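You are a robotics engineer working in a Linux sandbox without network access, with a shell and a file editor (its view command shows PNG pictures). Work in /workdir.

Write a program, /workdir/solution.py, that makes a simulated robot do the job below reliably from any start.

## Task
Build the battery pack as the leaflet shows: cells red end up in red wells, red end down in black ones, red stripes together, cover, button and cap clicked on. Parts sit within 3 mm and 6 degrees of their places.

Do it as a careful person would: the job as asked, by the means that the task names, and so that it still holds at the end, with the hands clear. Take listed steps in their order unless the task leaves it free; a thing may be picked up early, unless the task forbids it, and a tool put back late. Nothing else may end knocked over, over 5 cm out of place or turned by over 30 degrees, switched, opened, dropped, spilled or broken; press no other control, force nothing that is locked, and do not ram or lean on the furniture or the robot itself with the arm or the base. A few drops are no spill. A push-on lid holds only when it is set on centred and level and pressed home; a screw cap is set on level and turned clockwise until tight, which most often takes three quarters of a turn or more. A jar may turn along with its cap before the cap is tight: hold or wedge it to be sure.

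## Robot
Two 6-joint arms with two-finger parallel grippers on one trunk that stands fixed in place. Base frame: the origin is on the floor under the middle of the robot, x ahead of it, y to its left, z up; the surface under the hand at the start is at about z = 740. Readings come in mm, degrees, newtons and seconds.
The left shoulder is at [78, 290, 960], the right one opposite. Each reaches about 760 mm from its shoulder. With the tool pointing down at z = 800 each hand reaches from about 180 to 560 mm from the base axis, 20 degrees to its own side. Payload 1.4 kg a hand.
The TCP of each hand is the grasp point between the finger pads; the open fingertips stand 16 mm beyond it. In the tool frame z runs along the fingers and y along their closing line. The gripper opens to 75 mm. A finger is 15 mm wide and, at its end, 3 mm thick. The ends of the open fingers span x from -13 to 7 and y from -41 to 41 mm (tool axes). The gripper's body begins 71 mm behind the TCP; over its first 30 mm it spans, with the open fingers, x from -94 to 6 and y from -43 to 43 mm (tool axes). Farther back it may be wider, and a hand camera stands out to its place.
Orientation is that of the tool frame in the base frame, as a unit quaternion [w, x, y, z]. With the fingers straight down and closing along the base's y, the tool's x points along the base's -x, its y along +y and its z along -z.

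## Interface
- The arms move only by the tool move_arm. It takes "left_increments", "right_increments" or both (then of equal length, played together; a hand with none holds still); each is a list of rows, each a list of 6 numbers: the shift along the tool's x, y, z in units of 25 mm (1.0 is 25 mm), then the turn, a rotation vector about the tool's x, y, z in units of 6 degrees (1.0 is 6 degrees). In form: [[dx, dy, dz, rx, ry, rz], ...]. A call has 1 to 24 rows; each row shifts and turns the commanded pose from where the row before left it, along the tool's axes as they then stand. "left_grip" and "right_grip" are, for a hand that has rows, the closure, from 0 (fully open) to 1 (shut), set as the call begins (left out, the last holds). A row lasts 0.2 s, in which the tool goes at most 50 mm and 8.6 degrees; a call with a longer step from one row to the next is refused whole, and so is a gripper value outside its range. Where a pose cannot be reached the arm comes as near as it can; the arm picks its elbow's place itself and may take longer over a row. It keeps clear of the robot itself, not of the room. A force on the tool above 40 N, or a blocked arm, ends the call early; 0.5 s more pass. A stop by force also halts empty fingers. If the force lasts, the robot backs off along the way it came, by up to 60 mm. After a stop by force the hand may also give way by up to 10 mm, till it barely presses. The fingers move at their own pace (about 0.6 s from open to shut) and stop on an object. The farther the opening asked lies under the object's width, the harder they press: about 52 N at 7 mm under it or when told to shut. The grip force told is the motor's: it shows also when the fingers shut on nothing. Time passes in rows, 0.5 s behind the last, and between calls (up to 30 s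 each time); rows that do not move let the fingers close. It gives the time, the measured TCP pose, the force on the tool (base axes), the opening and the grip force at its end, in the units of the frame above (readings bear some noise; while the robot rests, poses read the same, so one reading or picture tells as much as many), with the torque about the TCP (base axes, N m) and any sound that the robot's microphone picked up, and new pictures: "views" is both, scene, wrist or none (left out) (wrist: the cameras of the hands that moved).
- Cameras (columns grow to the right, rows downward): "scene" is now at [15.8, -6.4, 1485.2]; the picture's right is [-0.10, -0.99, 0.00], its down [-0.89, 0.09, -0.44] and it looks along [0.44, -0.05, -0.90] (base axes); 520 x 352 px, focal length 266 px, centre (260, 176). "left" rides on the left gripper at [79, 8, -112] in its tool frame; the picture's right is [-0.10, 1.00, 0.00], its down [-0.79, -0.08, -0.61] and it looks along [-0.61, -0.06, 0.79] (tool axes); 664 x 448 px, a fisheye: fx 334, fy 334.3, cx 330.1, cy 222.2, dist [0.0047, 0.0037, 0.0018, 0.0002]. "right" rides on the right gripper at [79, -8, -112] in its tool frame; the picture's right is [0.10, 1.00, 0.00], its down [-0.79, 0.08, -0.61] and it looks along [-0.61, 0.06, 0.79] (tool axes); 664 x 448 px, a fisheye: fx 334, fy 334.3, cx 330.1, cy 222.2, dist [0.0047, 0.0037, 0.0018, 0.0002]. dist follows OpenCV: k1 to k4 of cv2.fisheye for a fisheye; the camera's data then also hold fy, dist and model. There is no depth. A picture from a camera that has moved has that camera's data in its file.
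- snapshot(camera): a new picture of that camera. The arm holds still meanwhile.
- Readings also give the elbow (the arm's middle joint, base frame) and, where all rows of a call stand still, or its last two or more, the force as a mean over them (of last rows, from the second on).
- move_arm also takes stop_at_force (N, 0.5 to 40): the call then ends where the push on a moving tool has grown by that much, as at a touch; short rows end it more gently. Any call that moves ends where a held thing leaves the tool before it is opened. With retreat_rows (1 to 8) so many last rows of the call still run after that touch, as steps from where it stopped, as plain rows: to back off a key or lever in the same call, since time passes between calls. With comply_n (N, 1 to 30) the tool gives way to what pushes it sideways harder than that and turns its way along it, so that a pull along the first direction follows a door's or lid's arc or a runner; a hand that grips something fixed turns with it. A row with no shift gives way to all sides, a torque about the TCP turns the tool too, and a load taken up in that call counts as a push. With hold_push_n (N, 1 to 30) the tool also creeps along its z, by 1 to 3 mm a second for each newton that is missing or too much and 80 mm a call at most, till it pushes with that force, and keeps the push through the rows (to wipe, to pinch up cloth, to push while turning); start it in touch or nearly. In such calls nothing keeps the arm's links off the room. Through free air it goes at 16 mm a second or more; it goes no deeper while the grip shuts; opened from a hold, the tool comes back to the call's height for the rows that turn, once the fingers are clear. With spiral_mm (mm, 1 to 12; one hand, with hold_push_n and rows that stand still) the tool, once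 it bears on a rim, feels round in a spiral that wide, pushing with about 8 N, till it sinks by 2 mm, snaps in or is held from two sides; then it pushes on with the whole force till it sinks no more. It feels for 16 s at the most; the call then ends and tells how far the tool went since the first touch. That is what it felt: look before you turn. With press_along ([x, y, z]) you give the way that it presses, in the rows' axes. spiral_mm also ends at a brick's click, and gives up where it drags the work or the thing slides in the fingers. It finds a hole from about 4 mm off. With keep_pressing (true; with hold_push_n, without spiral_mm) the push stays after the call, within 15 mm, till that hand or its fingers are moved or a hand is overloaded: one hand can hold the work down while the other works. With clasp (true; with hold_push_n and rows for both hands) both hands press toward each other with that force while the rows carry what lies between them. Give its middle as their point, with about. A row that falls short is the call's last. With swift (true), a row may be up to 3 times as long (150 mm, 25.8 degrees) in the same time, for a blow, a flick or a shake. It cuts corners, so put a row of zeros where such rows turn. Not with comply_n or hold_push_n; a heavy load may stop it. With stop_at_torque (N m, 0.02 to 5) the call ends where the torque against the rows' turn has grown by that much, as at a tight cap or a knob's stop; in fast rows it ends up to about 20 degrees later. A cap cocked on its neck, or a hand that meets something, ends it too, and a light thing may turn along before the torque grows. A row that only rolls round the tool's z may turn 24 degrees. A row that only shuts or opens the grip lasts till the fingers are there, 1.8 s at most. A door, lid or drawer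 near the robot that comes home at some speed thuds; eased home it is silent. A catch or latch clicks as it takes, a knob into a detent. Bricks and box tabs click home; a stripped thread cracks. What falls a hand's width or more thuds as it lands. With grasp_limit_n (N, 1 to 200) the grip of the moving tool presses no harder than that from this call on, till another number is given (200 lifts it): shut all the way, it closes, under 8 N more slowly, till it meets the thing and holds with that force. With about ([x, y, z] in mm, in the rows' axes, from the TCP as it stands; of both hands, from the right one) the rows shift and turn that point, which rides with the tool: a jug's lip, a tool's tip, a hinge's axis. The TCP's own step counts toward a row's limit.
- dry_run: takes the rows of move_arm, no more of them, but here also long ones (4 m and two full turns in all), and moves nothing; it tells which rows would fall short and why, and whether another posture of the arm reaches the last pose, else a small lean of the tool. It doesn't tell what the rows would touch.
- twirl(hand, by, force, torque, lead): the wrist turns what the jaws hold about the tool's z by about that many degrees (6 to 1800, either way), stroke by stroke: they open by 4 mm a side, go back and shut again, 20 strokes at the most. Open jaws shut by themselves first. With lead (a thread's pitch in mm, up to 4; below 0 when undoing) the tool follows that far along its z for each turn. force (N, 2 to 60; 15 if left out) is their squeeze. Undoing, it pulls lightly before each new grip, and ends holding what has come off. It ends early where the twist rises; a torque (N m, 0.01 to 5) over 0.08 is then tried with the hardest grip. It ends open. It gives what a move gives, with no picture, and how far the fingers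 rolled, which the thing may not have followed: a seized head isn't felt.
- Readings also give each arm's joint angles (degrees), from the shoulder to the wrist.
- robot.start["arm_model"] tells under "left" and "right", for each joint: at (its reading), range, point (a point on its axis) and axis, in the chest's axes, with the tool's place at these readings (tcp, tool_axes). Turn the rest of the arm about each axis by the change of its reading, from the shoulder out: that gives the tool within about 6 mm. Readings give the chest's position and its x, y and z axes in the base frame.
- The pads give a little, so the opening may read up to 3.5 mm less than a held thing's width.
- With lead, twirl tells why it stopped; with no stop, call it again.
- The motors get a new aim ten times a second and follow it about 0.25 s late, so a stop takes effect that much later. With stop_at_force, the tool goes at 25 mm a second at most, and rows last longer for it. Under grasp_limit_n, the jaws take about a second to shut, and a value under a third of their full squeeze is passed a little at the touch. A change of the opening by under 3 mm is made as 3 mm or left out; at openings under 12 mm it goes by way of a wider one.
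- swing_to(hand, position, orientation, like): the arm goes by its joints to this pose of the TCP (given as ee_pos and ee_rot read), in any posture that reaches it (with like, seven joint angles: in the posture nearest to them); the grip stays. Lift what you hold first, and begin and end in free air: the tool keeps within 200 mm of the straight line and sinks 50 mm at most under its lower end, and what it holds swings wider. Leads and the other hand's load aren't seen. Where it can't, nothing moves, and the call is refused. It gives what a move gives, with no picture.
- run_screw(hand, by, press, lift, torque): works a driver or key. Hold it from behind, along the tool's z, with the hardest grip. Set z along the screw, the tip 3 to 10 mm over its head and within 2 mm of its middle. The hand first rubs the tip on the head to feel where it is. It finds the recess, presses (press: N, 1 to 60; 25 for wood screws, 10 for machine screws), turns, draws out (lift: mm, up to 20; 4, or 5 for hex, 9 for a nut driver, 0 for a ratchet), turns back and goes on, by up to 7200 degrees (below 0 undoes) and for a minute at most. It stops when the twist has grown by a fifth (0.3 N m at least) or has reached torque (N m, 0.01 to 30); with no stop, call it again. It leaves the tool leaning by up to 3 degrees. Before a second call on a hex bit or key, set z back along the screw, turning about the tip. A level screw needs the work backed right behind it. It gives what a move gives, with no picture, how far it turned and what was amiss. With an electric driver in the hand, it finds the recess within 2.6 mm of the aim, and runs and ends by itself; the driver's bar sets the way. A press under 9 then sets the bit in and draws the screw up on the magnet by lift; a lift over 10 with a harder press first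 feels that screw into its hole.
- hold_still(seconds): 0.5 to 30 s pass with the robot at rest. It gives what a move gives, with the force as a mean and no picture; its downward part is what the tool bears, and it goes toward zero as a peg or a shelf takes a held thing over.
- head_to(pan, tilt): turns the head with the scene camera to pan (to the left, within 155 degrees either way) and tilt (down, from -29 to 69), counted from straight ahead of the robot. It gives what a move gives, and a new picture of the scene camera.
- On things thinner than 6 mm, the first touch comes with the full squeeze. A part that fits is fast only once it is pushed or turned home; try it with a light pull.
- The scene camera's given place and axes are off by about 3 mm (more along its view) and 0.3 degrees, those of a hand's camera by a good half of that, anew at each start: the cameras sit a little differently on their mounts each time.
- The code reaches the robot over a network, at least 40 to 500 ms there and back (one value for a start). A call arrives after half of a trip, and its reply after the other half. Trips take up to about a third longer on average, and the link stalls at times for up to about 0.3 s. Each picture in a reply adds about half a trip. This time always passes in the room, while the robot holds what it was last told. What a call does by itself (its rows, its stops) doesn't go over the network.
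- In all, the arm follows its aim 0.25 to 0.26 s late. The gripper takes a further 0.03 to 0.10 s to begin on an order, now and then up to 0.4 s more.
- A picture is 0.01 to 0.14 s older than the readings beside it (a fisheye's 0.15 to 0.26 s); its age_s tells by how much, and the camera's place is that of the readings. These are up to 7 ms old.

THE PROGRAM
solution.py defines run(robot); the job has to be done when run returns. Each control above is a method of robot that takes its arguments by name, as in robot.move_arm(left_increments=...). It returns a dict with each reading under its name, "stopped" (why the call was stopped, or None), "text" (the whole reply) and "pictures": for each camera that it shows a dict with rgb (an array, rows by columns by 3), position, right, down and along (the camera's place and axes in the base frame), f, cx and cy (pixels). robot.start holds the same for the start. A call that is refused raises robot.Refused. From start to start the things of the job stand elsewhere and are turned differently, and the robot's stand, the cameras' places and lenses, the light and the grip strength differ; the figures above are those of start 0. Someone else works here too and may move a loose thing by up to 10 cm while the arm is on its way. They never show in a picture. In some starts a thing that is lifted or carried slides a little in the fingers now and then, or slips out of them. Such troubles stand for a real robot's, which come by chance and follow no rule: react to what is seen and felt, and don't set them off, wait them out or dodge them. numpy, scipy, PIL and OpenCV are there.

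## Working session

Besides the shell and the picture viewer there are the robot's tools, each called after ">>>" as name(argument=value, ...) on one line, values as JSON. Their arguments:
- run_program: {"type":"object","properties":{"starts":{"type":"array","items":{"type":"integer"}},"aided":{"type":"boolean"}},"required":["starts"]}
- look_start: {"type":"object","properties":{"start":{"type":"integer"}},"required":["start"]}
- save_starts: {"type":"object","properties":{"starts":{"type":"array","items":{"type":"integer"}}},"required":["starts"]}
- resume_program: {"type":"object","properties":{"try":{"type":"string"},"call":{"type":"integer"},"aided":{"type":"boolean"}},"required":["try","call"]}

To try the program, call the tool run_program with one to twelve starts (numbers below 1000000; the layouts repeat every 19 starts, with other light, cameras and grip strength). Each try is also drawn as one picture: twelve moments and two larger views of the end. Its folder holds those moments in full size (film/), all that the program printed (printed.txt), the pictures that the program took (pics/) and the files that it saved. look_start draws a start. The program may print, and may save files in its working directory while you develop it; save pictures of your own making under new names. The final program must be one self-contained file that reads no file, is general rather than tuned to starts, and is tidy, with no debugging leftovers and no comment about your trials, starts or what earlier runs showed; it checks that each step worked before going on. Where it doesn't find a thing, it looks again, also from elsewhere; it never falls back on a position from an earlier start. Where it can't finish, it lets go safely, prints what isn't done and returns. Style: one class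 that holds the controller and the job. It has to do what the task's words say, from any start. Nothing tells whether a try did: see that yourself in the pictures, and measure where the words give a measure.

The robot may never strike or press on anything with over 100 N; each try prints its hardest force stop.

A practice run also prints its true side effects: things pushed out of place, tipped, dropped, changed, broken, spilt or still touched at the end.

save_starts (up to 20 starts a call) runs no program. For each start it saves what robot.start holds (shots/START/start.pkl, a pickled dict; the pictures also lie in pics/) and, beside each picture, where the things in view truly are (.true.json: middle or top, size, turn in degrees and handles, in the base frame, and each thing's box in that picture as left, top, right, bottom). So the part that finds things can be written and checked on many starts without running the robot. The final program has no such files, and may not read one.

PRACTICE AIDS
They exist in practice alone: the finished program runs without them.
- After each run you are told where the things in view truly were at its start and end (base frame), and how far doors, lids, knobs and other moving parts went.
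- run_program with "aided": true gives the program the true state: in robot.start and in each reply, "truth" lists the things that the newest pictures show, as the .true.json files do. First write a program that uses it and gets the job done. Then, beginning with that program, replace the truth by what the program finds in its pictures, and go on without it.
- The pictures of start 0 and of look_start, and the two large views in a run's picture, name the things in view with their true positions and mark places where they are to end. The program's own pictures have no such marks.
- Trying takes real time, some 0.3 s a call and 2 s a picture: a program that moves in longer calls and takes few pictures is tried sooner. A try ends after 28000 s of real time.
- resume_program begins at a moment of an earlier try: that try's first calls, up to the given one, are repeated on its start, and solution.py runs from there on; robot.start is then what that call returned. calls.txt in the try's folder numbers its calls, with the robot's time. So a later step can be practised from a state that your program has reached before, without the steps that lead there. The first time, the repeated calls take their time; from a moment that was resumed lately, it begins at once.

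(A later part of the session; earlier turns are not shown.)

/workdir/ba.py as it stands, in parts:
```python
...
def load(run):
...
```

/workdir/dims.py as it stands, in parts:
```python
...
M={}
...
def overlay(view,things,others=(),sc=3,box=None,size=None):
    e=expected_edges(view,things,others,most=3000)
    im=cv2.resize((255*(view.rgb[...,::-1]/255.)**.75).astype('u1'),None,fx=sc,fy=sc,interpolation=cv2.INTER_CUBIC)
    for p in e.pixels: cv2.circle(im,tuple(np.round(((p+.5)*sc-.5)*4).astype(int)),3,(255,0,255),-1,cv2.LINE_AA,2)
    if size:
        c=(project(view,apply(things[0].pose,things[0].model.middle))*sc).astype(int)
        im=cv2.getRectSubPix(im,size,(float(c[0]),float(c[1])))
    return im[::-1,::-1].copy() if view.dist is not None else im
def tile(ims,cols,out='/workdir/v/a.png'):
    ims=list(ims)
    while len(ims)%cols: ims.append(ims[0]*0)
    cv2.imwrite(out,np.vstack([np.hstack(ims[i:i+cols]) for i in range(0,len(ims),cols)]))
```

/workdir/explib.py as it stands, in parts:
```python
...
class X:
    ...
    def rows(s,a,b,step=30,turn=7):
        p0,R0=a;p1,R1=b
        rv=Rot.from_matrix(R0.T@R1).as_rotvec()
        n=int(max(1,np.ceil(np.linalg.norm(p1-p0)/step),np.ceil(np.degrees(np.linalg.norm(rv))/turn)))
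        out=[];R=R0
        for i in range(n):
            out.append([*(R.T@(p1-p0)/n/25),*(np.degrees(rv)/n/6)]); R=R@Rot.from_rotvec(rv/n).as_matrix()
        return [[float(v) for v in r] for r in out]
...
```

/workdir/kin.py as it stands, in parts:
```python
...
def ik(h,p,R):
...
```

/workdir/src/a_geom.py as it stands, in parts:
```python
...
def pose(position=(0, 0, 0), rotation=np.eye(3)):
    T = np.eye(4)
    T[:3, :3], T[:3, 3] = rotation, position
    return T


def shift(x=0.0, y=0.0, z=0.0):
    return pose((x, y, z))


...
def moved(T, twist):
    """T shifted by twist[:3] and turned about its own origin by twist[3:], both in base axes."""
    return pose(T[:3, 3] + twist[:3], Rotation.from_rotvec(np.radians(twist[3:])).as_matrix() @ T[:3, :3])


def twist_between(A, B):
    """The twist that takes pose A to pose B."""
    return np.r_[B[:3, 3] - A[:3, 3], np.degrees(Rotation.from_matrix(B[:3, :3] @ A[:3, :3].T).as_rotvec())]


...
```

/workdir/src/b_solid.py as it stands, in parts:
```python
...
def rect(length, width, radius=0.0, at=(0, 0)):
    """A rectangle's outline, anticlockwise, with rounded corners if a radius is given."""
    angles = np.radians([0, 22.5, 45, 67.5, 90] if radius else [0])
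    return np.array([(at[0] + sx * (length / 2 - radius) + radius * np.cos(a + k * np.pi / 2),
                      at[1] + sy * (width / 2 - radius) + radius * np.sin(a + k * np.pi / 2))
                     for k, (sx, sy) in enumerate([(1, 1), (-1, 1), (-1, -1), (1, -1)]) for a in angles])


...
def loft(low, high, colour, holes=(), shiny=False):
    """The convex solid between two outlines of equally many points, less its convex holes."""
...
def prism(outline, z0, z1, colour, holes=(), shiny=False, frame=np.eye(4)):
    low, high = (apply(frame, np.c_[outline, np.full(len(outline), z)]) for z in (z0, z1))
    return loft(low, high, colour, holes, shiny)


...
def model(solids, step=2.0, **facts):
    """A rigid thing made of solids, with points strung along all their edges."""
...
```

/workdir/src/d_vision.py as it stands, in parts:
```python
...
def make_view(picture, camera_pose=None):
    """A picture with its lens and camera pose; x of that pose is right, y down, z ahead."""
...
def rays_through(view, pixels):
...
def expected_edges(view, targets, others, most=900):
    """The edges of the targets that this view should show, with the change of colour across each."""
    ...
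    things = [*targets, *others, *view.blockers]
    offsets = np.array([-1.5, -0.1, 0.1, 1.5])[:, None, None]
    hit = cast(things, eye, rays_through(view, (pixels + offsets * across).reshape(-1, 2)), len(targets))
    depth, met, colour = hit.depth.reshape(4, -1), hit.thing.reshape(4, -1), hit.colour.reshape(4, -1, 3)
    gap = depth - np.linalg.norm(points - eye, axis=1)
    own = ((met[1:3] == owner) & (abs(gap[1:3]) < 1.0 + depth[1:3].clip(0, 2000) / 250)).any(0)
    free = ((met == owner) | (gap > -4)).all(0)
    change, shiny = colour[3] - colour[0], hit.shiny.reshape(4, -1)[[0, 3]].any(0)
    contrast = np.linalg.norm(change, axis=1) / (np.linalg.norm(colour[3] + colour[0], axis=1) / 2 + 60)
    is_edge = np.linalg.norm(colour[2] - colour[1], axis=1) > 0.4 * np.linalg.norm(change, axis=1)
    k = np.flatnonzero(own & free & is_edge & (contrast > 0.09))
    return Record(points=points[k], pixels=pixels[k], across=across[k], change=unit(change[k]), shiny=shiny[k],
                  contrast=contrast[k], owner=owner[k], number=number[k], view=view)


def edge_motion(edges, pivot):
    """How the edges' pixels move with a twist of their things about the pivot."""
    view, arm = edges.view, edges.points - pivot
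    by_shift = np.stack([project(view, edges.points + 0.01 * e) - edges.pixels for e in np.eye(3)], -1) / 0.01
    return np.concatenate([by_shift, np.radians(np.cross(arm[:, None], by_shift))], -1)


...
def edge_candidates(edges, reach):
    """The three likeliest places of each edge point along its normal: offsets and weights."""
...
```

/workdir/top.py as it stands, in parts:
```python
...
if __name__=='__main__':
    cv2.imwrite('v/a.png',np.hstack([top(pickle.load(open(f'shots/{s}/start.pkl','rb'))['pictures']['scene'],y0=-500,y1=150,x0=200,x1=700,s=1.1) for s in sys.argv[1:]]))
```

```bash
cd /workdir; cat > st.py <<'E'
import pickle,numpy as np,sys
from kin import *
np.set_printoptions(suppress=True,precision=1,linewidth=220,sign=' ',floatmode='fixed')
S=pickle.load(open('runs/007_start8/steps.pkl','rb'))
from scipy.spatial.transform import Rotation as Rot
prev=None;pq=None
for tag,h,(p,R),r in S:
    q=np.delete(r[h+'_joint angles'],2); pm=np.array(r[h+'_ee_pos']); c=ik(h,p,R)
    if tag[0]=='j':
        j=int(tag[1])-1
        print(('\n'+tag if tag!=lt else ''),f'{q[j]-pq[j]:.1f}/{q[j]-c[j]:.1f}'+('*' if abs(np.delete(q-pq,j)).max()>.15 else ''),end='')
    elif tag!='swing':
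        print(('\n' if lt[0]=='j' else '')+tag,'e',pm-p,'q-c',q-c,*(['F',r[h+'_ft_force'],r[h+'_moment'],'z',pm[2]] if tag in('press','guard','back','up') else []))
    lt=tag;pq=q
E
python st.py
python - <<'E'
import cv2,numpy as np,glob
F=sorted(glob.glob('/workdir/runs/007_start8/pics/*right.png'))[1:]
ims=[cv2.resize((255*(cv2.imread(f)[0:260,130:530]/255.)**.55).astype('u1'),None,fx=1.2,fy=1.2,interpolation=cv2.INTER_CUBIC)[::-1,::-1] for f in F[:6]]
cv2.imwrite('/workdir/v/a.png',np.vstack([np.hstack(ims[:3]),np.hstack(ims[3:])]))
E
```

```text
down2.5 e [ 0.4 -1.0  3.8] q-c [-0.0 -0.3 -0.4  0.5 -0.1  0.2]
down2.5 e [ 0.4 -0.7  2.7] q-c [-0.0 -0.3 -0.2  0.2 -0.1  0.1]
down2.5 e [ 0.2 -0.8  3.2] q-c [ 0.0 -0.3 -0.2  0.3 -0.1  0.1]
down2.5 e [ 0.5 -1.2  2.9] q-c [ 0.1 -0.2 -0.4  0.4 -0.1  0.2]
down2.5 e [ 0.9 -0.4  3.6] q-c [-0.1 -0.4 -0.4  0.4 -0.1 -0.1]
more4 e [ 0.6  0.0  3.0] q-c [-0.1 -0.2 -0.4  0.4 -0.1 -0.1]
more4 e [-0.2  0.9  2.6] q-c [-0.1 -0.4  0.1  0.3 -0.1 -0.1]
more8 e [ 1.7 -0.3  3.2] q-c [-0.1 -0.2 -0.4  0.4 -0.1 -0.1]
down6.3 e [ 0.1 -0.4  3.2] q-c [-0.0 -0.4 -0.1  0.3 -0.1  0.1]
down6.3 e [ 0.5  0.0  3.3] q-c [-0.0 -0.4 -0.2  0.3 -0.1  0.1]
down6.3 e [ 0.4 -1.2  3.7] q-c [ 0.0 -0.3 -0.5  0.5 -0.1  0.1]
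down6.3 e [-0.2 -1.0  4.4] q-c [ 0.1 -0.3 -0.5  0.7 -0.1  0.2]
down6.3 e [ 1.1 -0.1  4.6] q-c [-0.1 -0.5 -0.5  0.6 -0.1 -0.1]
more4 e [ 0.7 -0.2  4.6] q-c [-0.0 -0.4 -0.5  0.7 -0.1 -0.1]
more4 e [ 1.3 -0.6  4.6] q-c [-0.1 -0.3 -0.7  0.7 -0.1 -0.1]
more8 e [ 1.1 -0.9  4.5] q-c [-0.0 -0.3 -0.5  0.6 -0.1 -0.1]
down13 e [ 1.4 -0.4  4.2] q-c [-0.1 -0.4 -0.5  0.5 -0.1  0.1]
down13 e [ 1.0 -1.4  3.7] q-c [ 0.1 -0.3 -0.4  0.4 -0.1  0.1]
down13 e [ 0.3 -1.6  5.5] q-c [ 0.1 -0.6 -0.4  0.5 -0.1  0.1]
down13 e [ 0.3 -2.2  4.7] q-c [ 0.2 -0.4 -0.4  0.5 -0.1  0.2]
down13 e [ 1.2  0.2  5.2] q-c [-0.1 -0.6 -0.5  0.5 -0.1 -0.1]
more4 e [ 0.9  0.4  4.2] q-c [-0.2 -0.4 -0.4  0.6 -0.1 -0.1]
more4 e [ 0.5 -0.1  4.6] q-c [-0.1 -0.5 -0.3  0.5 -0.1 -0.1]
more8 e [ 1.2 -0.4  4.8] q-c [-0.1 -0.4 -0.4  0.5 -0.1 -0.1]

j4 -0.1/0.2* 0.3/0.3* 0.1/0.2 0.0/-0.0 0.0/0.2 0.1/0.5* -0.4/0.3 0.2/0.7* -0.3/0.6 -0.4/0.4 0.0/-0.0*
j5 0.3/-0.1* 0.0/-0.3 0.5/-0.0 -0.1/-0.3 0.0/-0.1 0.0/0.1* -0.1/0.2* -0.1/0.3 -0.5/0.0* 0.1/0.3 0.0/-0.1
j1 0.1/-0.2 0.1/-0.3 0.3/-0.2 0.2/-0.2 -0.1/-0.1 -0.2/-0.1 0.0/0.1 -0.2/0.1* -0.2/0.1 -0.2/0.1 0.2/-0.1
j6 0.0/-0.3 0.4/-0.1 0.0/-0.3 0.3/-0.2 -0.1/-0.1 0.1/0.2 -0.4/-0.0 0.1/0.3 -0.3/0.2 -0.2/0.2 0.1/-0.1
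j3 0.7/0.3* -0.1/-0.1 0.2/-0.2* 0.4/-0.1* -0.1/0.1* -0.3/0.1* -0.7/-0.3* -0.3/-0.3 -0.2/-0.2* 0.0/0.1* 0.5/-0.0*
j2 0.1/-0.3 0.4/-0.2* 0.1/-0.4 0.3/-0.4 0.0/-0.1 -0.1/0.1* -0.1/0.3* -0.1/0.5* -0.2/0.6 -0.4/0.5* 0.1/-0.0*down2.5 e [-0.3  0.4  0.1] q-c [-0.0  0.1 -0.3  0.3  0.1  0.3]
down2.5 e [-0.6  0.5 -0.1] q-c [-0.0  0.1 -0.2  0.3  0.1  0.3]
down2.5 e [ 0.5  0.1  1.8] q-c [-0.1  0.1 -0.5  0.5  0.1  0.2]
down2.5 e [-0.4  1.2 -1.6] q-c [-0.0  0.3 -0.2  0.3  0.1  0.3]
down2.5 e [-0.5  1.5 -1.9] q-c [-0.1 -0.0  0.3 -0.1  0.1 -0.0]
more4 e [ 0.0  1.0 -0.1] q-c [-0.1 -0.0 -0.1  0.2  0.1 -0.0]
more4 e [ 0.1  0.8  1.0] q-c [-0.1 -0.0 -0.2  0.3  0.1 -0.0]
more8 e [ 1.0  0.5  2.2] q-c [-0.1 -0.2 -0.3  0.3  0.1 -0.0]
down6.3 e [-1.0 -0.1  0.3] q-c [ 0.1 -0.0 -0.1  0.2  0.1  0.2]
down6.3 e [-0.2 -0.4  1.7] q-c [ 0.1 -0.0 -0.4  0.4  0.1  0.2]
down6.3 e [ 0.2 -0.3  1.9] q-c [ 0.0  0.1 -0.5  0.5  0.1  0.2]
down6.3 e [-0.4 -0.1 -0.4] q-c [ 0.1  0.4 -0.7  0.6  0.1  0.3]
down6.3 e [-0.1  0.6  1.0] q-c [-0.0  0.2 -0.5  0.6  0.1 -0.0]
more4 e [-0.7  1.1 -0.1] q-c [-0.0  0.1 -0.2  0.5  0.1 -0.0]
more4 e [ 0.9  0.1  2.5] q-c [-0.1 -0.0 -0.7  0.6  0.1 -0.0]
more8 e [ 0.3 -0.9  3.5] q-c [ 0.1 -0.2 -0.5  0.5  0.1  0.1]
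down13 e [ 0.2  0.1  1.1] q-c [ 0.1  0.2 -0.7  0.6  0.1  0.2]
down13 e [-0.7  0.5  0.4] q-c [-0.0  0.2 -0.5  0.6  0.1  0.2]
down13 e [-0.6 -0.2  1.2] q-c [ 0.1  0.1 -0.5  0.6  0.1  0.2]
down13 e [-1.7 -0.5 -0.5] q-c [ 0.2  0.3 -0.5  0.6  0.1  0.3]
down13 e [-0.2  1.3 -0.3] q-c [-0.1  0.1 -0.1  0.2  0.1 -0.0]
more4 e [-0.9  1.0 -0.4] q-c [-0.0  0.1 -0.2  0.4  0.1  0.1]
more4 e [-0.2  0.0  1.3] q-c [-0.0 -0.0 -0.3  0.4  0.1  0.1]
more8 e [ 0.9  0.0  3.7] q-c [-0.0 -0.2 -0.6  0.6  0.1  0.1]

j4 -0.6/-0.2* 1.0/0.6* -0.1/0.3* 0.4/0.5* 0.0/0.7* -0.3/0.6 0.0/0.8 -1.2/-0.2* 0.2/0.2* 0.1/0.5* -0.2/-0.1*
j5 0.0/-0.1* 0.0/-0.3 0.5/-0.0* 0.0/-0.2 0.0/-0.0 -0.3/-0.1 0.1/0.2 0.0/0.4 -0.5/0.1* 0.0/0.3 0.0/-0.1
j1 0.1/-0.2 0.1/-0.3* 0.3/-0.2 0.2/-0.2* -0.1/-0.1* 0.0/0.1* -0.2/0.1* -0.2/0.1* -0.1/0.2* -0.3/0.1* 0.3/-0.0*
j6 -0.1/-0.3 0.4/-0.1* 0.0/-0.3 0.4/-0.1 0.0/0.1 -0.3/-0.0 0.0/0.2* -0.2/0.2 0.0/0.4 -0.2/0.4 0.1/0.1*
j3 0.8/-0.0* -0.1/-0.4* 0.7/-0.0* 0.2/-0.1* -0.6/-0.4* -1.2/-1.3* 0.4/-0.6 0.1/-0.2* -0.9/-0.8 0.6/0.1* 0.5/-0.0*
j2 0.0/-0.2* 0.5/0.0* 0.4/0.1* 0.0/-0.2* 0.0/0.1* -0.1/0.3* -0.4/0.2* -0.1/0.4* -0.3/0.4* -0.2/0.5 0.0/-0.1press e [ 0.1  0.8  1.9] q-c [-0.1 -0.3  0.1  0.2  0.0 -0.0] F [-0.8, 1.0, 0.6] [0.0, 0.0, 0.03] z 788.9
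press e [ 0.7  0.2  3.3] q-c [-0.1 -0.6  0.0  0.2  0.0 -0.0] F [-0.3, 1.8, 1.0] [-0.01, 0.02, -0.02] z 787.3
press e [ 0.9  0.3  2.8] q-c [-0.1 -0.4 -0.0  0.3  0.0 -0.0] F [-0.9, 1.1, 1.4] [0.02, 0.05, -0.02] z 783.8
press e [ 0.2 -0.7  2.3] q-c [ 0.1 -0.3 -0.2  0.3  0.0  0.1] F [0.1, 0.5, 1.3] [0.05, 0.04, -0.03] z 780.3
press e [ 1.1 -0.8  3.6] q-c [-0.0 -0.4 -0.3  0.5  0.0 -0.0] F [0.6, 0.2, 0.3] [-0.01, 0.02, 0.01] z 778.6
press e [ 2.0 -0.2  3.4] q-c [-0.1 -0.3 -0.4  0.5  0.0 -0.0] F [-0.3, 0.5, 1.4] [0.02, 0.07, -0.02] z 775.4
press e [ 0.8 -0.4  2.9] q-c [-0.0 -0.3 -0.1  0.4  0.0  0.1] F [-0.3, -0.7, 0.9] [0.0, 0.04, 0.03] z 771.9
press e [ 0.9 -0.7  3.4] q-c [-0.0 -0.5 -0.2  0.3  0.0 -0.0] F [0.3, 0.5, 2.1] [0.0, -0.05, -0.03] z 769.4
press e [ 1.0 -0.7  6.1] q-c [-0.0 -0.8 -0.3  0.8  0.0 -0.0] F [-1.8, 1.1, 2.8] [0.0, -0.01, 0.02] z 769.1
press e [ 1.0 -0.8  9.0] q-c [-0.0 -1.1 -0.4  1.2  0.0  0.1] F [-0.4, 0.1, 4.5] [-0.03, -0.01, 0.03] z 769.0
press e [ 1.1 -0.6 11.7] q-c [-0.0 -1.5 -0.5  1.7  0.0  0.1] F [-0.9, 1.4, 6.4] [-0.02, -0.05, 0.04] z 768.7
press e [ 1.1 -0.6 14.6] q-c [-0.0 -1.8 -0.6  2.1  0.0  0.1] F [-2.0, 1.1, 6.8] [-0.03, -0.04, 0.02] z 768.6
press e [ 0.9 -0.8 17.4] q-c [-0.0 -2.1 -0.7  2.5  0.0  0.1] F [-1.2, 1.4, 8.4] [-0.01, -0.03, 0.01] z 768.4
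press e [ 1.1 -0.6 20.2] q-c [-0.0 -2.5 -0.7  2.9  0.0  0.1] F [-1.1, 0.6, 9.4] [0.01, -0.05, 0.03] z 768.2
up e [-3.5  3.8 -5.2] q-c [-0.0  0.5  0.6  0.0  0.0 -0.0] F [1.1, -1.2, -0.4] [0.01, 0.0, -0.03] z 784.8
guard e [ 1.7 -0.7 19.9] q-c [-0.1 -2.3 -0.9  3.0  0.0  0.1] F [0.8, -0.3, 1.1] [0.02, 0.0, 0.02] z 769.9
back e [-0.9  0.9 45.5] q-c [-0.0 -5.3 -1.9  7.3  0.0  0.1] F [3.1, -1.2, -0.7] [0.03, 0.02, -0.03] z 795.5
guard e [ 1.6 -1.3 18.5] q-c [-0.0 -2.3 -0.5  2.3  0.0  0.1] F [-0.6, 1.0, 8.7] [0.01, -0.07, 0.0] z 768.5
back e [-2.4  2.7 24.6] q-c [-0.0 -3.0 -0.6  4.3  0.0  0.1] F [-0.3, 1.0, -0.8] [-0.02, -0.02, -0.02] z 774.6
```

View /workdir/v/a.png

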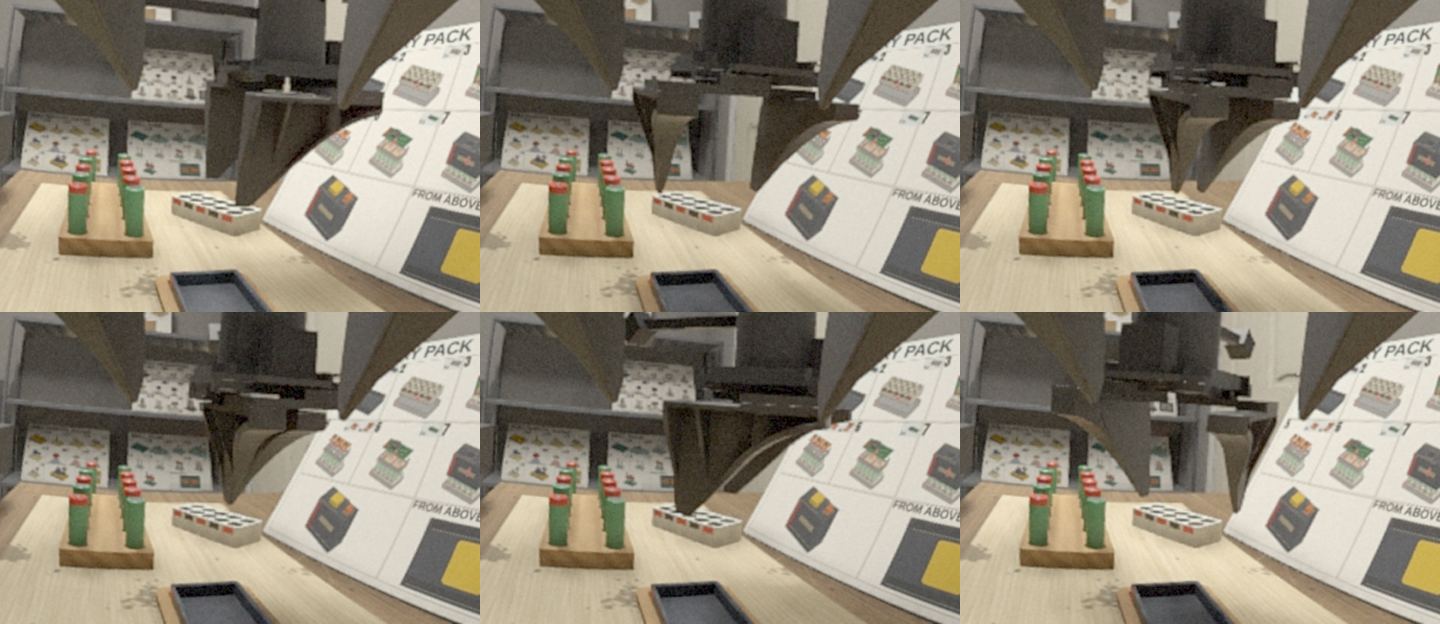

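```bash
cd /workdir
cat joint.py
```

```text
from meas import *
import sys
np.set_printoptions(suppress=True,precision=2,linewidth=200)
def init():
    out=[]
    for run in('004_start12','004_start5'):
        V,S=scene(run)
        for t in S: t.true=t.pose.copy(); t.sig=[.4,.4,.15,.03,.03,.4]
        ref=[t for t in S if t.name in('pcb','carrier','wide','narrow')]
        d=[]
        for t in ref:
            f=fit_thing(t,near(V,t,4),[table],spread(8,8,.3,.1,.1,1.5),True); d.append((t.pose[:3,3],f.pose[:3,3])); print(t.name,twist_between(t.pose,f.pose))
        A,_=cv2.estimateAffinePartial2D(np.array([b[:2] for a,b in d]),np.array([a[:2] for a,b in d]),method=cv2.LMEDS); print(A)
        sc=np.hypot(*A[:,0]); G=turn('z',heading(A[:,0])); 
        for v in V:
            old=v.pose.copy(); v.pose=G@v.pose; v.pose[:3,3]=[*(A@[*old[:2,3],1]),752+(old[2,3]-752)*sc]; v.blockers[0].pose=v.pose@inv(old)@v.blockers[0].pose
        if run.endswith('12'): S.pop(8)
        else: S+=[T('cap',at(417,-273,752,8))];S[-1].sig=[9,9,.15,.03,.03,20];S[-1].true=S[-1].pose
        for t in S:
            if t.name in('bench','tray'): t.pose=t.true=shift(5,5,0)@t.pose
            if t.name in('bench','tray','cover','button','cap'):
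                t.sig=[5,5,.15,.03,.03,.1 if t.name=='bench' else 3]
                o=[s for s in S if s is not t]+[table]
                if t.name=='cap':
                    fs=[fit_thing(Record(model=t.model,pose=t.pose@turn('z',a)),near(V,t,4),o,spread(15,15,.1,.03,.03,15),True) for a in range(0,180,30)]; f=max(fs,key=lambda f:f.support)
                elif t.name=='bench': continue
                else: f=fit_thing(t,near(V,t,4),o,spread(4,4,.1,.03,.03,2),True)
                print(t.name,f.pose[:3,3],f.support); t.pose=t.true=f.pose
            if t.name=='pcb': t.sig[2]=.5
        out.append((V,S))
    return out
def step(W,reach):
    keys=[(n,k) for n in D for k in D[n]]; base={n:build(n) for n in D}; dP={}
    for n,k in keys:
        for h in(.01,-.01):
            m=build(n,**{k:D[n][k]+h})
            if m.points.shape==base[n].points.shape: dP[n,k]=(m.points-base[n].points)/h; break
    N=len(keys)+2+sum(6*(len(V)+len(S)) for V,S in W); rows=[]; o=len(keys)+2; H0=np.zeros(N); b0=np.zeros(N)
    for i,(n,k) in enumerate(keys):
        s=.25 if (n,k) in FIX else 3; H0[i]=1/s**2; b0[i]=(FIX.get((n,k),D[n][k])-D[n][k])/s**2
    H0[len(keys):len(keys)+2]=1
    for V,S in W:
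        for j,t in enumerate(S):
            t.model=base[t.name]; t.o=o; H0[o:o+6]=1/np.square(t.sig); b0[o:o+6]=twist_between(t.pose,t.true)/np.square(t.sig); o+=6
        for v in V:
            v.o=o; H0[o:o+6]=[.3]*3+[5]*3; o+=6
            for t in S:
                if t.name!='bench' and np.linalg.norm(t.pose[:3,3]-v.pose[:3,3])>330: continue
                e=expected_edges(v,[t],[s for s in S if s is not t]+[table],3000)
                if len(e.points)<5: continue
                mo=np.einsum('nij,ni->nj',edge_motion(e,t.pose[:3,3]),e.across); mc=-np.einsum('nij,ni->nj',edge_motion(e,v.pose[:3,3]),e.across)
                ks=[i for i,k in enumerate(keys) if k[0]==t.name and k in dP]
                Jd=np.stack([((dP[keys[i]][e.number]@t.pose[:3,:3].T)*mo[:,:3]).sum(1) for i in ks],1)
                rows.append((np.r_[ks,len(keys),len(keys)+1,t.o:t.o+6,v.o:v.o+6],np.c_[Jd,e.across,mo,mc],*edge_candidates(e,reach),t.name))
    x=np.zeros(N)
    for sg in np.geomspace(reach/1.6,.6,7):
        H=np.diag(H0);b=b0.copy();st={}
        for idx,J,off,w,n in rows:
            r=off-(J@x[idx])[:,None]; sh=w*np.exp(-.5*(r/sg)**2); sh=sh/(sh.sum(1)+.05)[:,None]*w*.5
            H[np.ix_(idx,idx)]+=(J*sh.sum(1)[:,None]).T@J; b[idx]+=J.T@(sh*off).sum(1)
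            a=st.setdefault(n,[0,0,0]); a[0]+=(sh*r*r).sum(); a[1]+=sh.sum(); a[2]+=len(J)*.5
        x=np.linalg.solve(H,b)
    for i,(n,k) in enumerate(keys): D[n][k]=round(D[n][k]+x[i],3)
    for V,S in W:
        for t in S: t.pose=moved(t.pose,x[t.o:t.o+6])
        for v in V: v.pose=moved(v.pose,x[v.o:v.o+6]); v.centre=v.centre+x[len(keys):len(keys)+2]
    print({n:(round(float(np.sqrt(a[0]/a[1])),2),round(float(a[1]/a[2]),2)) for n,a in st.items()},W[0][0][0].centre)
FIX={('pcb','H'):1.6,('cradle','L'):112,('cradle','W'):48,('carrier','L'):112,('carrier','W'):48,('pcb','L'):112,('cell','H'):65}
if __name__=='__main__':
    W=init() if sys.argv[1]=='init' else pickle.load(open('W.pkl','rb'))
    for r in map(int,sys.argv[2:]): step(W,r)
    pickle.dump(W,open('W.pkl','wb')); json.dump(D,open('dims.json','w'))
    for n in D: print(n,' '.join(f'{k}={v:.1f}' for k,v in D[n].items()))
    for V,S in W: print([(t.name,t.pose[:3,3].round(1).tolist()) for t in S[:5]])
```

```bash
cd /workdir && cat > tri.py <<'E'
from dims import *
import pickle
np.set_printoptions(suppress=True,precision=1,linewidth=200)
L=pickle.load(open('runs/005_start8/log.pkl','rb'))
def toolpose(r,h):
    q=r[h+'_ee_rot']; return pose(r[h+'_ee_pos'],Rotation.from_quat([*q[1:],q[0]]).as_matrix())
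v=make_view(L[2]['pictures']['left']); v.pose=inv(toolpose(L[2],'left'))@v.pose; print(v.pose)
def px(x,y,second): return np.array([x/3.2+110-.5,(y-768*second)/3.2+160-.5])
P={'tip-':[(412,85),(610,831)],'tip+':[(975,35),(765,818)],'knee-':[(318,205),(545,960)],'knee+':[(1070,150),(828,932)],'sh-':[(65,475),(305,1255)],'base-out':[(33,540),(285,1315)],'base-in':[(198,543),(505,1315)],'sh+':[(1340,380),(1060,1205)],'base+out':[(1383,478),(1090,1293)],'base+in':[(1200,505),(850,1305)]}
for n,(a,b) in P.items():
    s=-1 if '-' in n else 1; A=np.zeros((3,3));B=np.zeros(3)
    for p,w in((px(*a,0),75.1),(px(*b,1),18.1)):
        r=rays_through(v,p[None])[0]; o=v.pose[:3,3]-[0,s*w/2,0]; M=np.eye(3)-np.outer(r,r); A+=M;B+=M@o
    print(n,np.linalg.solve(A,B))
for a,s,w,k in (((432,130),-1,75.1,0),((440,400),-1,75.1,0),((443,680),-1,75.1,0),((963,100),1,75.1,0),((988,320),1,75.1,0),((1015,535),1,75.1,0)):
    r=rays_through(v,px(*a,k)[None])[0]; o=v.pose[:3,3]; print('back',s,o+r*(s*w/2-o[1])/r[1])
E
python tri.py
```

```text
[[  -0.1   -0.8   -0.6   79.2]
 [   1.    -0.1   -0.1    7.5]
 [  -0.    -0.6    0.8 -112.9]
 [   0.     0.     0.     1. ]]
tip- [ 7.1 -3.6 12.8]
tip+ [ 8.  -0.6 11.3]
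knee- [  7.8  -9.  -15.7]
knee+ [  7.3   5.4 -14.9]
sh- [  6.5 -27.6 -56.4]
base-out [  8.3 -26.5 -65.2]
base-in [  9.3  -6.4 -65.4]
sh+ [  7.1  22.2 -55.3]
base+out [  5.5  23.  -64.8]
base+in [  9.6   2.8 -66.6]
back -1 [  3.4 -37.5   6. ]
back -1 [-21.2 -37.5 -21. ]
back -1 [-40.3 -37.5 -52.4]
back 1 [-7.7 37.5 19.5]
back 1 [-28.9  37.5  -5.6]
back 1 [-43.1  37.5 -33.2]
```

```bash
cd /workdir && cat > fing.py <<'E'
from dims import *
import pickle,sys
np.set_printoptions(suppress=True,precision=2,linewidth=200)
GREY=(40,38,36)
F=dict(z0=15,z1=-15,z2=-56,f0=6.,f1=7.,f2=7.,b0=-2.,b1=-24.,b2=-50.,t0=1.8,t1=7.2,t2=25.,i2=2.)
def finger(s,z0,z1,z2,f0,f1,f2,b0,b1,b2,t0,t1,t2,i2):
    sec=[np.array([[f,s*i,z],[f,s*t,z],[b,s*t,z],[b,0,z]]) for z,f,b,t,i in((z0,f0,b0,t0,0),(z1,f1,b1,t1,0),(z2,f2,b2,t2,0),(-66,f2,b2-8,t2,0))]
    return model([loft(a,b,GREY) for a,b in zip(sec,sec[1:])],1.0)
rail=Record(model=model([prism(rect(110,140,0,(-44,0)),-130,-61,GREY)],50),pose=np.eye(4))
def toolpose(r,h):
    q=r[h+'_ee_rot']; return pose(r[h+'_ee_pos'],Rotation.from_quat([*q[1:],q[0]]).as_matrix())
import kin
def mount(r,h): return inv(toolpose(r,h))@make_view(r['pictures'][h]).pose
L=pickle.load(open('runs/005_start8/log.pkl','rb'))
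ST=[pickle.load(open(f'shots/{s}/start.pkl','rb')) for s in range(19)]
NOM={}
for h in('left','right'):
    Ms=np.array([mount(r,h) for r in ST]); NOM[h]=pose(Ms[:,:3,3].mean(0),Rotation.from_matrix(Ms[:,:3,:3]).mean().as_matrix())
    print(h,Ms[:,:3,3].mean(0),Ms[:,:3,3].std(0),Rotation.from_matrix(Ms[:,:3,:3]).as_rotvec(degrees=True).mean(0),Rotation.from_matrix(Ms[:,:3,:3]).as_rotvec(degrees=True).std(0))
print('f',np.array([[r['pictures']['left'][k] for k in('f','cx','cy')] for r in ST]).std(0))
G=[]
for s,r in enumerate(ST):
    for h in('left','right'):
        rs=L[2:7] if s==8 else [r]
        M0=mount(rs[0],h)
        G.append(Record(h=h,s=s,M0=M0,M=M0.copy(),V=[(make_view(r['pictures'][h]),r[h+'_width']) for r in rs]))
def things(m,w): return [Record(model=m[s],pose=shift(y=s*w/2)) for s in(-1,1)]
keys=list(F)
def step(reach):
    base={s:finger(s,**F) for s in(-1,1)}; dP={}
    for k in keys:
        for hh in(.01,-.01):
            m={s:finger(s,**{**F,k:F[k]+hh}) for s in(-1,1)}
            if m[1].points.shape==base[1].points.shape: dP[k]=np.array([(m[s].points-base[s].points)/hh for s in(-1,1)]); break
    N=len(keys)+6*len(G); H0=np.r_[[.1]*len(keys),np.tile([1/4]*3+[1/.2**2]*3,len(G))]; b0=np.zeros(N); rows=[]
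    for i,g in enumerate(G):
        o=len(keys)+6*i; b0[o:o+6]=twist_between(g.M,g.M0)*H0[o:o+6]
        for v,w in g.V:
            v.pose=g.M; e=expected_edges(v,things(base,w),[rail],3000)
            k=e.contrast>.3
            for a in('points','pixels','across','change','shiny','contrast','owner','number'): setattr(e,a,getattr(e,a)[k])
            mc=-np.einsum('nij,ni->nj',edge_motion(e,v.pose[:3,3]),e.across)
            Jd=np.stack([-(dP[k][e.owner,e.number]*mc[:,:3]).sum(1) for k in keys],1)
            rows.append((np.r_[:len(keys),o:o+6],np.c_[Jd,mc],*edge_candidates(e,reach),4 if g.s==8 else 1))
    x=np.zeros(N)
    for sg in np.geomspace(reach/1.6,.6,7):
        H=np.diag(H0);b=b0.copy();a=np.zeros(3)
        for idx,J,off,w,k in rows:
            r=off-(J@x[idx])[:,None]; sh=w*np.exp(-.5*(r/sg)**2); sh=sh/(sh.sum(1)+.05)[:,None]*w*k
            H[np.ix_(idx,idx)]+=(J*sh.sum(1)[:,None]).T@J; b[idx]+=J.T@(sh*off).sum(1); a+=[(sh*r*r).sum(),sh.sum(),len(J)*k]
        x=np.linalg.solve(H,b)
    for i,k in enumerate(keys): F[k]+=x[i]
    for i,g in enumerate(G): g.M=moved(g.M,x[len(keys)+6*i:][:6])
    print(np.sqrt(a[0]/a[1]).round(2),(a[1]/a[2]).round(2),' '.join(f'{k}={v:.1f}' for k,v in F.items()))
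for r in(12,10,8,6,4,3,3,3): step(r)
for h in('left','right'):
    d=np.array([twist_between(g.M0,g.M) for g in G if g.h==h]); print(h,d.mean(0),d.std(0))
    d=np.array([twist_between(NOM[h],g.M) for g in G if g.h==h]); print(h,'vs nominal',d.mean(0),d.std(0))
base={s:finger(s,**F) for s in(-1,1)}
ims=[]
for g,k in((G[16],0),(G[17],3),(G[0],0),(G[5],0)):
    v,w=g.V[k]; v.pose=g.M; ims.append(overlay(v,things(base,w),[rail],2)[::-1,::-1][330:720,220:1120])
tile(ims,2)
E
python fing.py
```

```text
left [  78.98    7.77 -112.59] [0.25 0.33 0.16] [-28.44 -31.38  91.81] [0.08 0.07 0.05]
right [  78.87   -7.65 -111.93] [0.48 0.71 0.17] [-30.57 -27.72  81.13] [0.08 0.05 0.07]
f [0. 0. 0.]
0.39 0.78 z0=15.0 z1=-11.7 z2=-52.3 f0=6.2 f1=6.1 f2=6.5 b0=-5.3 b1=-25.9 b2=-48.2 t0=2.7 t1=7.5 t2=23.8 i2=2.0
0.39 0.79 z0=15.1 z1=-11.2 z2=-51.8 f0=6.2 f1=6.0 f2=6.6 b0=-5.8 b1=-25.7 b2=-48.9 t0=2.7 t1=7.5 t2=23.7 i2=2.0
0.39 0.79 z0=15.1 z1=-11.2 z2=-51.5 f0=6.2 f1=6.0 f2=6.5 b0=-5.9 b1=-25.7 b2=-48.7 t0=2.7 t1=7.5 t2=23.7 i2=2.0
0.39 0.79 z0=15.1 z1=-11.2 z2=-51.4 f0=6.2 f1=6.0 f2=6.5 b0=-5.9 b1=-25.7 b2=-48.7 t0=2.7 t1=7.5 t2=23.7 i2=2.0
0.38 0.79 z0=15.1 z1=-11.2 z2=-51.3 f0=6.2 f1=6.0 f2=6.4 b0=-5.9 b1=-25.7 b2=-48.7 t0=2.7 t1=7.5 t2=23.6 i2=2.0
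0.37 0.79 z0=15.1 z1=-11.3 z2=-50.9 f0=6.2 f1=6.0 f2=6.3 b0=-5.9 b1=-25.8 b2=-48.4 t0=2.7 t1=7.5 t2=23.6 i2=2.0
0.37 0.79 z0=15.1 z1=-11.3 z2=-50.7 f0=6.2 f1=6.1 f2=6.2 b0=-5.9 b1=-25.8 b2=-48.2 t0=2.7 t1=7.5 t2=23.6 i2=2.0
0.37 0.79 z0=15.1 z1=-11.4 z2=-50.5 f0=6.2 f1=6.1 f2=6.2 b0=-5.9 b1=-25.8 b2=-48.1 t0=2.7 t1=7.5 t2=23.6 i2=2.0
left [-0.29  0.51  0.63  0.05  0.    0.08] [1.31 0.77 2.16 0.11 0.1  0.09]
left vs nominal [-0.28  0.5   0.63  0.06  0.    0.07] [1.32 0.63 2.09 0.11 0.11 0.11]
right [ 0.29 -0.6  -0.64 -0.15 -0.02 -0.1 ] [1.59 0.91 1.92 0.09 0.08 0.09]
right vs nominal [ 0.27 -0.59 -0.64 -0.15 -0.02 -0.1 ] [1.58 0.76 1.96 0.09 0.08 0.09]
```

View /workdir/v/a.png

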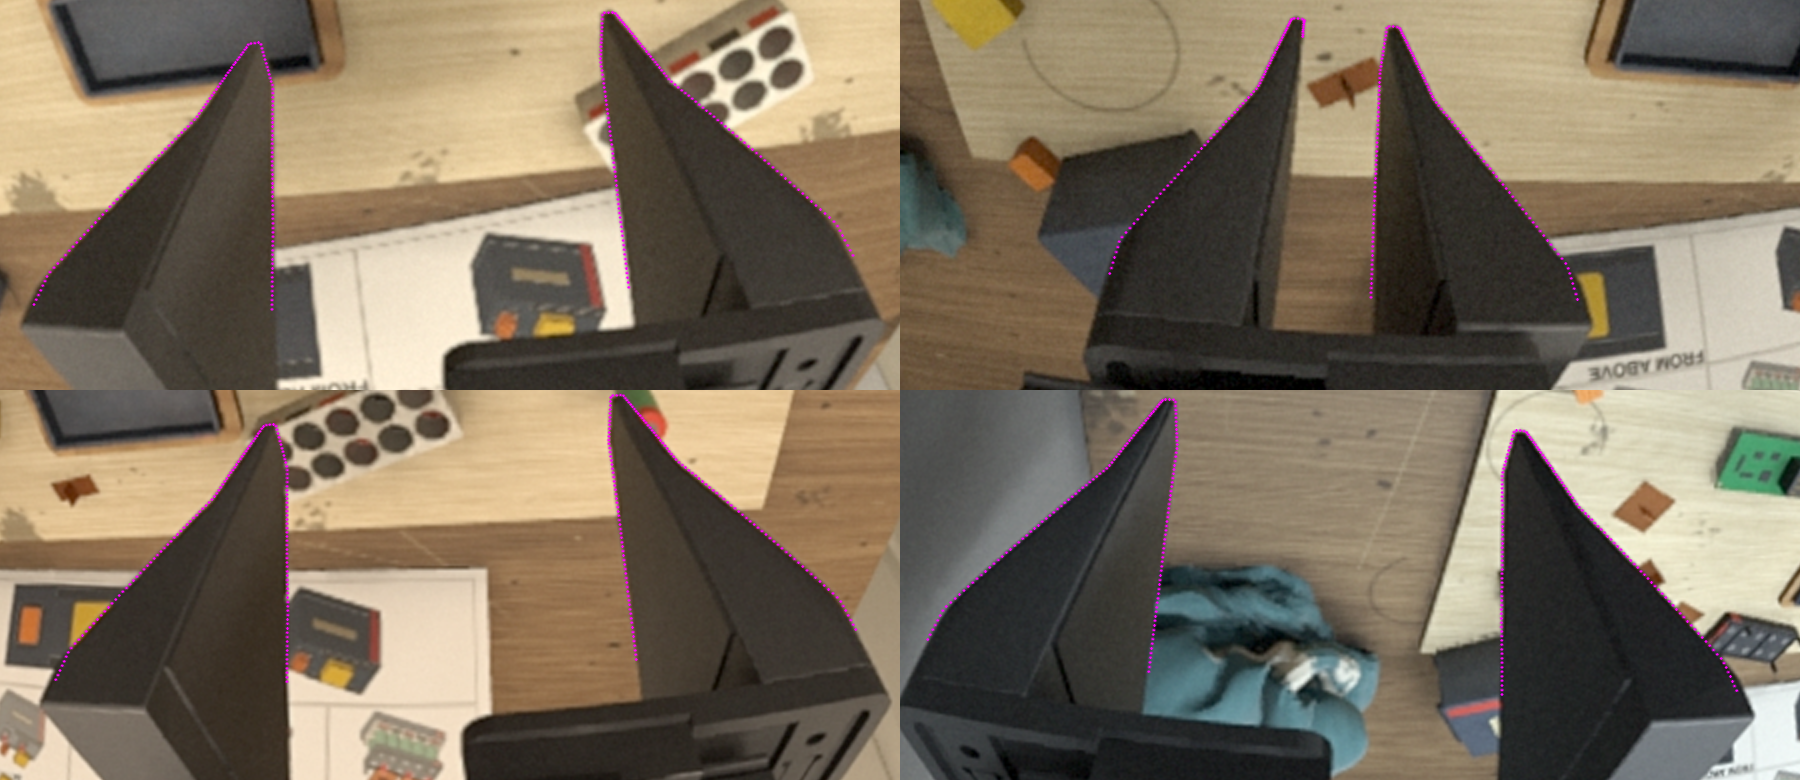

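```bash
cd /workdir
cat > truth.py <<'E'
import json,glob,numpy as np
def truth(s):
    T={}
    for f in glob.glob(f'/workdir/shots/{s%19}/pics/*.true.json'):
        for t in json.load(open(f))['things']: T[(t['name'],tuple(t['centre']))]=t
    return list(T.values())
def nest(s):
    p=[t['centre'] for t in truth(s) if 'circuit' in t['name']][0]; return p[0]+115,p[1]+165
if __name__=='__main__':
  for s in range(19):
    print(s,tuple(map(int,nest(s))),' '.join(f"{t['name'].split()[-1 if 'bar' not in t['name'] else 0][:3]}({t['centre'][0]:.0f},{t['centre'][1]:.0f},{t['centre'][2]:.0f};{t['yaw']:.0f}{'/%d'%t['tilt'] if t['tilt'] else ''})" for t in truth(s) if 'circuit' not in t['name'] and ('lithium' not in t['name'] or t['tilt'] not in (0,180) or t['centre'][2]!=784)))
E
python truth.py; python - <<'E'
import sys; sys.path.insert(0,'/workdir')
from truth import *
print({t['name']:t['size'] for s in (1,4,5) for t in truth(s)})
E
python - <<'E'
import cv2,numpy as np,pickle
ims=[cv2.resize(pickle.load(open(f'/workdir/shots/{s}/start.pkl','rb'))['pictures']['scene']['rgb'][10:260,60:460,::-1],None,fx=1.2,fy=1.2,interpolation=cv2.INTER_CUBIC) for s in (1,2,3,4,6,7,9,10,11,13,14,16,15,17,18,8)]
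cv2.imwrite('/workdir/v/a.png',np.vstack([np.hstack(ims[i:i+4]) for i in range(0,16,4)]))
E
```

```text
0 (386, -56) cra(415,82,764;-69) car(368,-423,767;94) nar(454,-124,759;-172) wid(529,-396,747;-144) wid(359,-297,759;-54)
1 (386, 44) cra(189,378,759;90/17) cel(188,138,772;-107) car(466,-209,767;18) nar(344,-338,759;-168) wid(331,-273,759;-1) wid(338,-185,759;31)
2 (536, 94) cra(562,344,764;127) cel(366,507,772;150) car(620,21,767;78) nar(544,-134,759;138) wid(598,-77,759;65) wid(476,-171,759;-114)
3 (436, -6) cra(509,109,764;-17) car(515,-218,767;-13) nar(480,-137,759;127) wid(313,-331,759;-74) wid(479,-396,759;20)
4 (386, -56) cra(464,-22,764;-77) cel(288,370,772;131) car(354,-439,767;-88) nar(533,-295,747;91) wid(291,-120,759;-159) wid(465,-184,759;-91)
5 (486, 44) cra(552,181,764;119) car(486,-125,767;23) nar(337,-352,759;-115) wid(333,-236,759;-88) wid(331,-294,759;-52)
6 (486, 94) cra(508,279,764;-80) cel(289,197,772;110) cel(353,506,772;48) car(563,-95,767;-169) nar(493,-8,759;125) wid(483,-313,756;-175/29) wid(467,-208,759;-90)
7 (436, -6) cra(265,31,764;108) cel(237,209,772;-177) cel(346,437,749;180/90) car(504,-149,767;83) nar(444,-107,759;-178) wid(414,-196,759;-90) wid(431,-285,759;86)
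8 (386, 44) cra(444,280,764;-60) cel(287,483,772;-123) car(271,-389,761;-9/11) nar(438,-140,759;-150) wid(347,-258,759;102) wid(256,-275,759;-149)
9 (536, -56) cra(640,188,764;89) cel(436,373,772;127) car(611,-245,767;-146) nar(499,-298,759;118) wid(516,-222,759;-93) wid(504,-383,759;113)
10 (386, 94) cra(450,338,764;-15) car(530,-202,761;-102/11) nar(362,-245,759;-89) wid(300,-242,759;95) wid(509,-34,755;-177/29)
11 (486, -56) cra(508,112,764;-89) cel(257,44,749;87/90) car(580,-155,767;-113) nar(441,-250,759;15) wid(357,-459,758;147/28) wid(475,-157,759;78)
12 (386, 94) cra(205,415,763;119/14) cel(315,511,772;148) car(456,-51,767;51) nar(377,-289,759;156) wid(324,25,759;175) wid(344,-234,759;-5)
13 (436, 44) cra(276,100,764;52) cel(358,458,772;-15) car(501,-134,767;-179) nar(425,-84,759;-74) wid(305,-280,759;132) wid(416,-347,759;-144)
14 (536, 144) cra(629,252,764;-104) cel(334,237,772;-11) car(601,-21,767;-90) nar(504,-26,759;-19) wid(531,-210,759;-16) wid(490,-84,759;153)
15 (436, 94) cra(480,259,764;168) cel(285,512,772;-122) car(467,-19,767;171) nar(422,-228,759;49) wid(522,-141,759;100) wid(421,-283,759;104)
16 (436, 144) cra(501,334,764;-90) cel(363,555,772;-107) car(501,-21,767;-90) nar(538,80,759;69) wid(291,-273,754;53/17) wid(399,-223,759;-116)
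17 (436, -56) cra(490,204,764;-93) car(539,-136,767;-75) nar(478,-255,759;-155) wid(474,-313,759;29) wid(356,-359,759;-131)
18 (436, 144) cra(517,361,764;8) cel(320,598,749;0/90) car(472,-21,767;-54) nar(378,-74,759;170) wid(406,-157,759;-40) wid(355,-284,747;-97)
{'cell cradle': [112.0, 48.0, 25.0], 'lithium cell': [18.0, 18.0, 65.0], 'contact carrier': [112.0, 48.0, 30.0], 'narrow bus bar': [16.0, 36.0, 13.0], 'wide bus bar': [37.0, 36.0, 13.0], 'circuit board': [112.0, 49.0, 18.0]}
```

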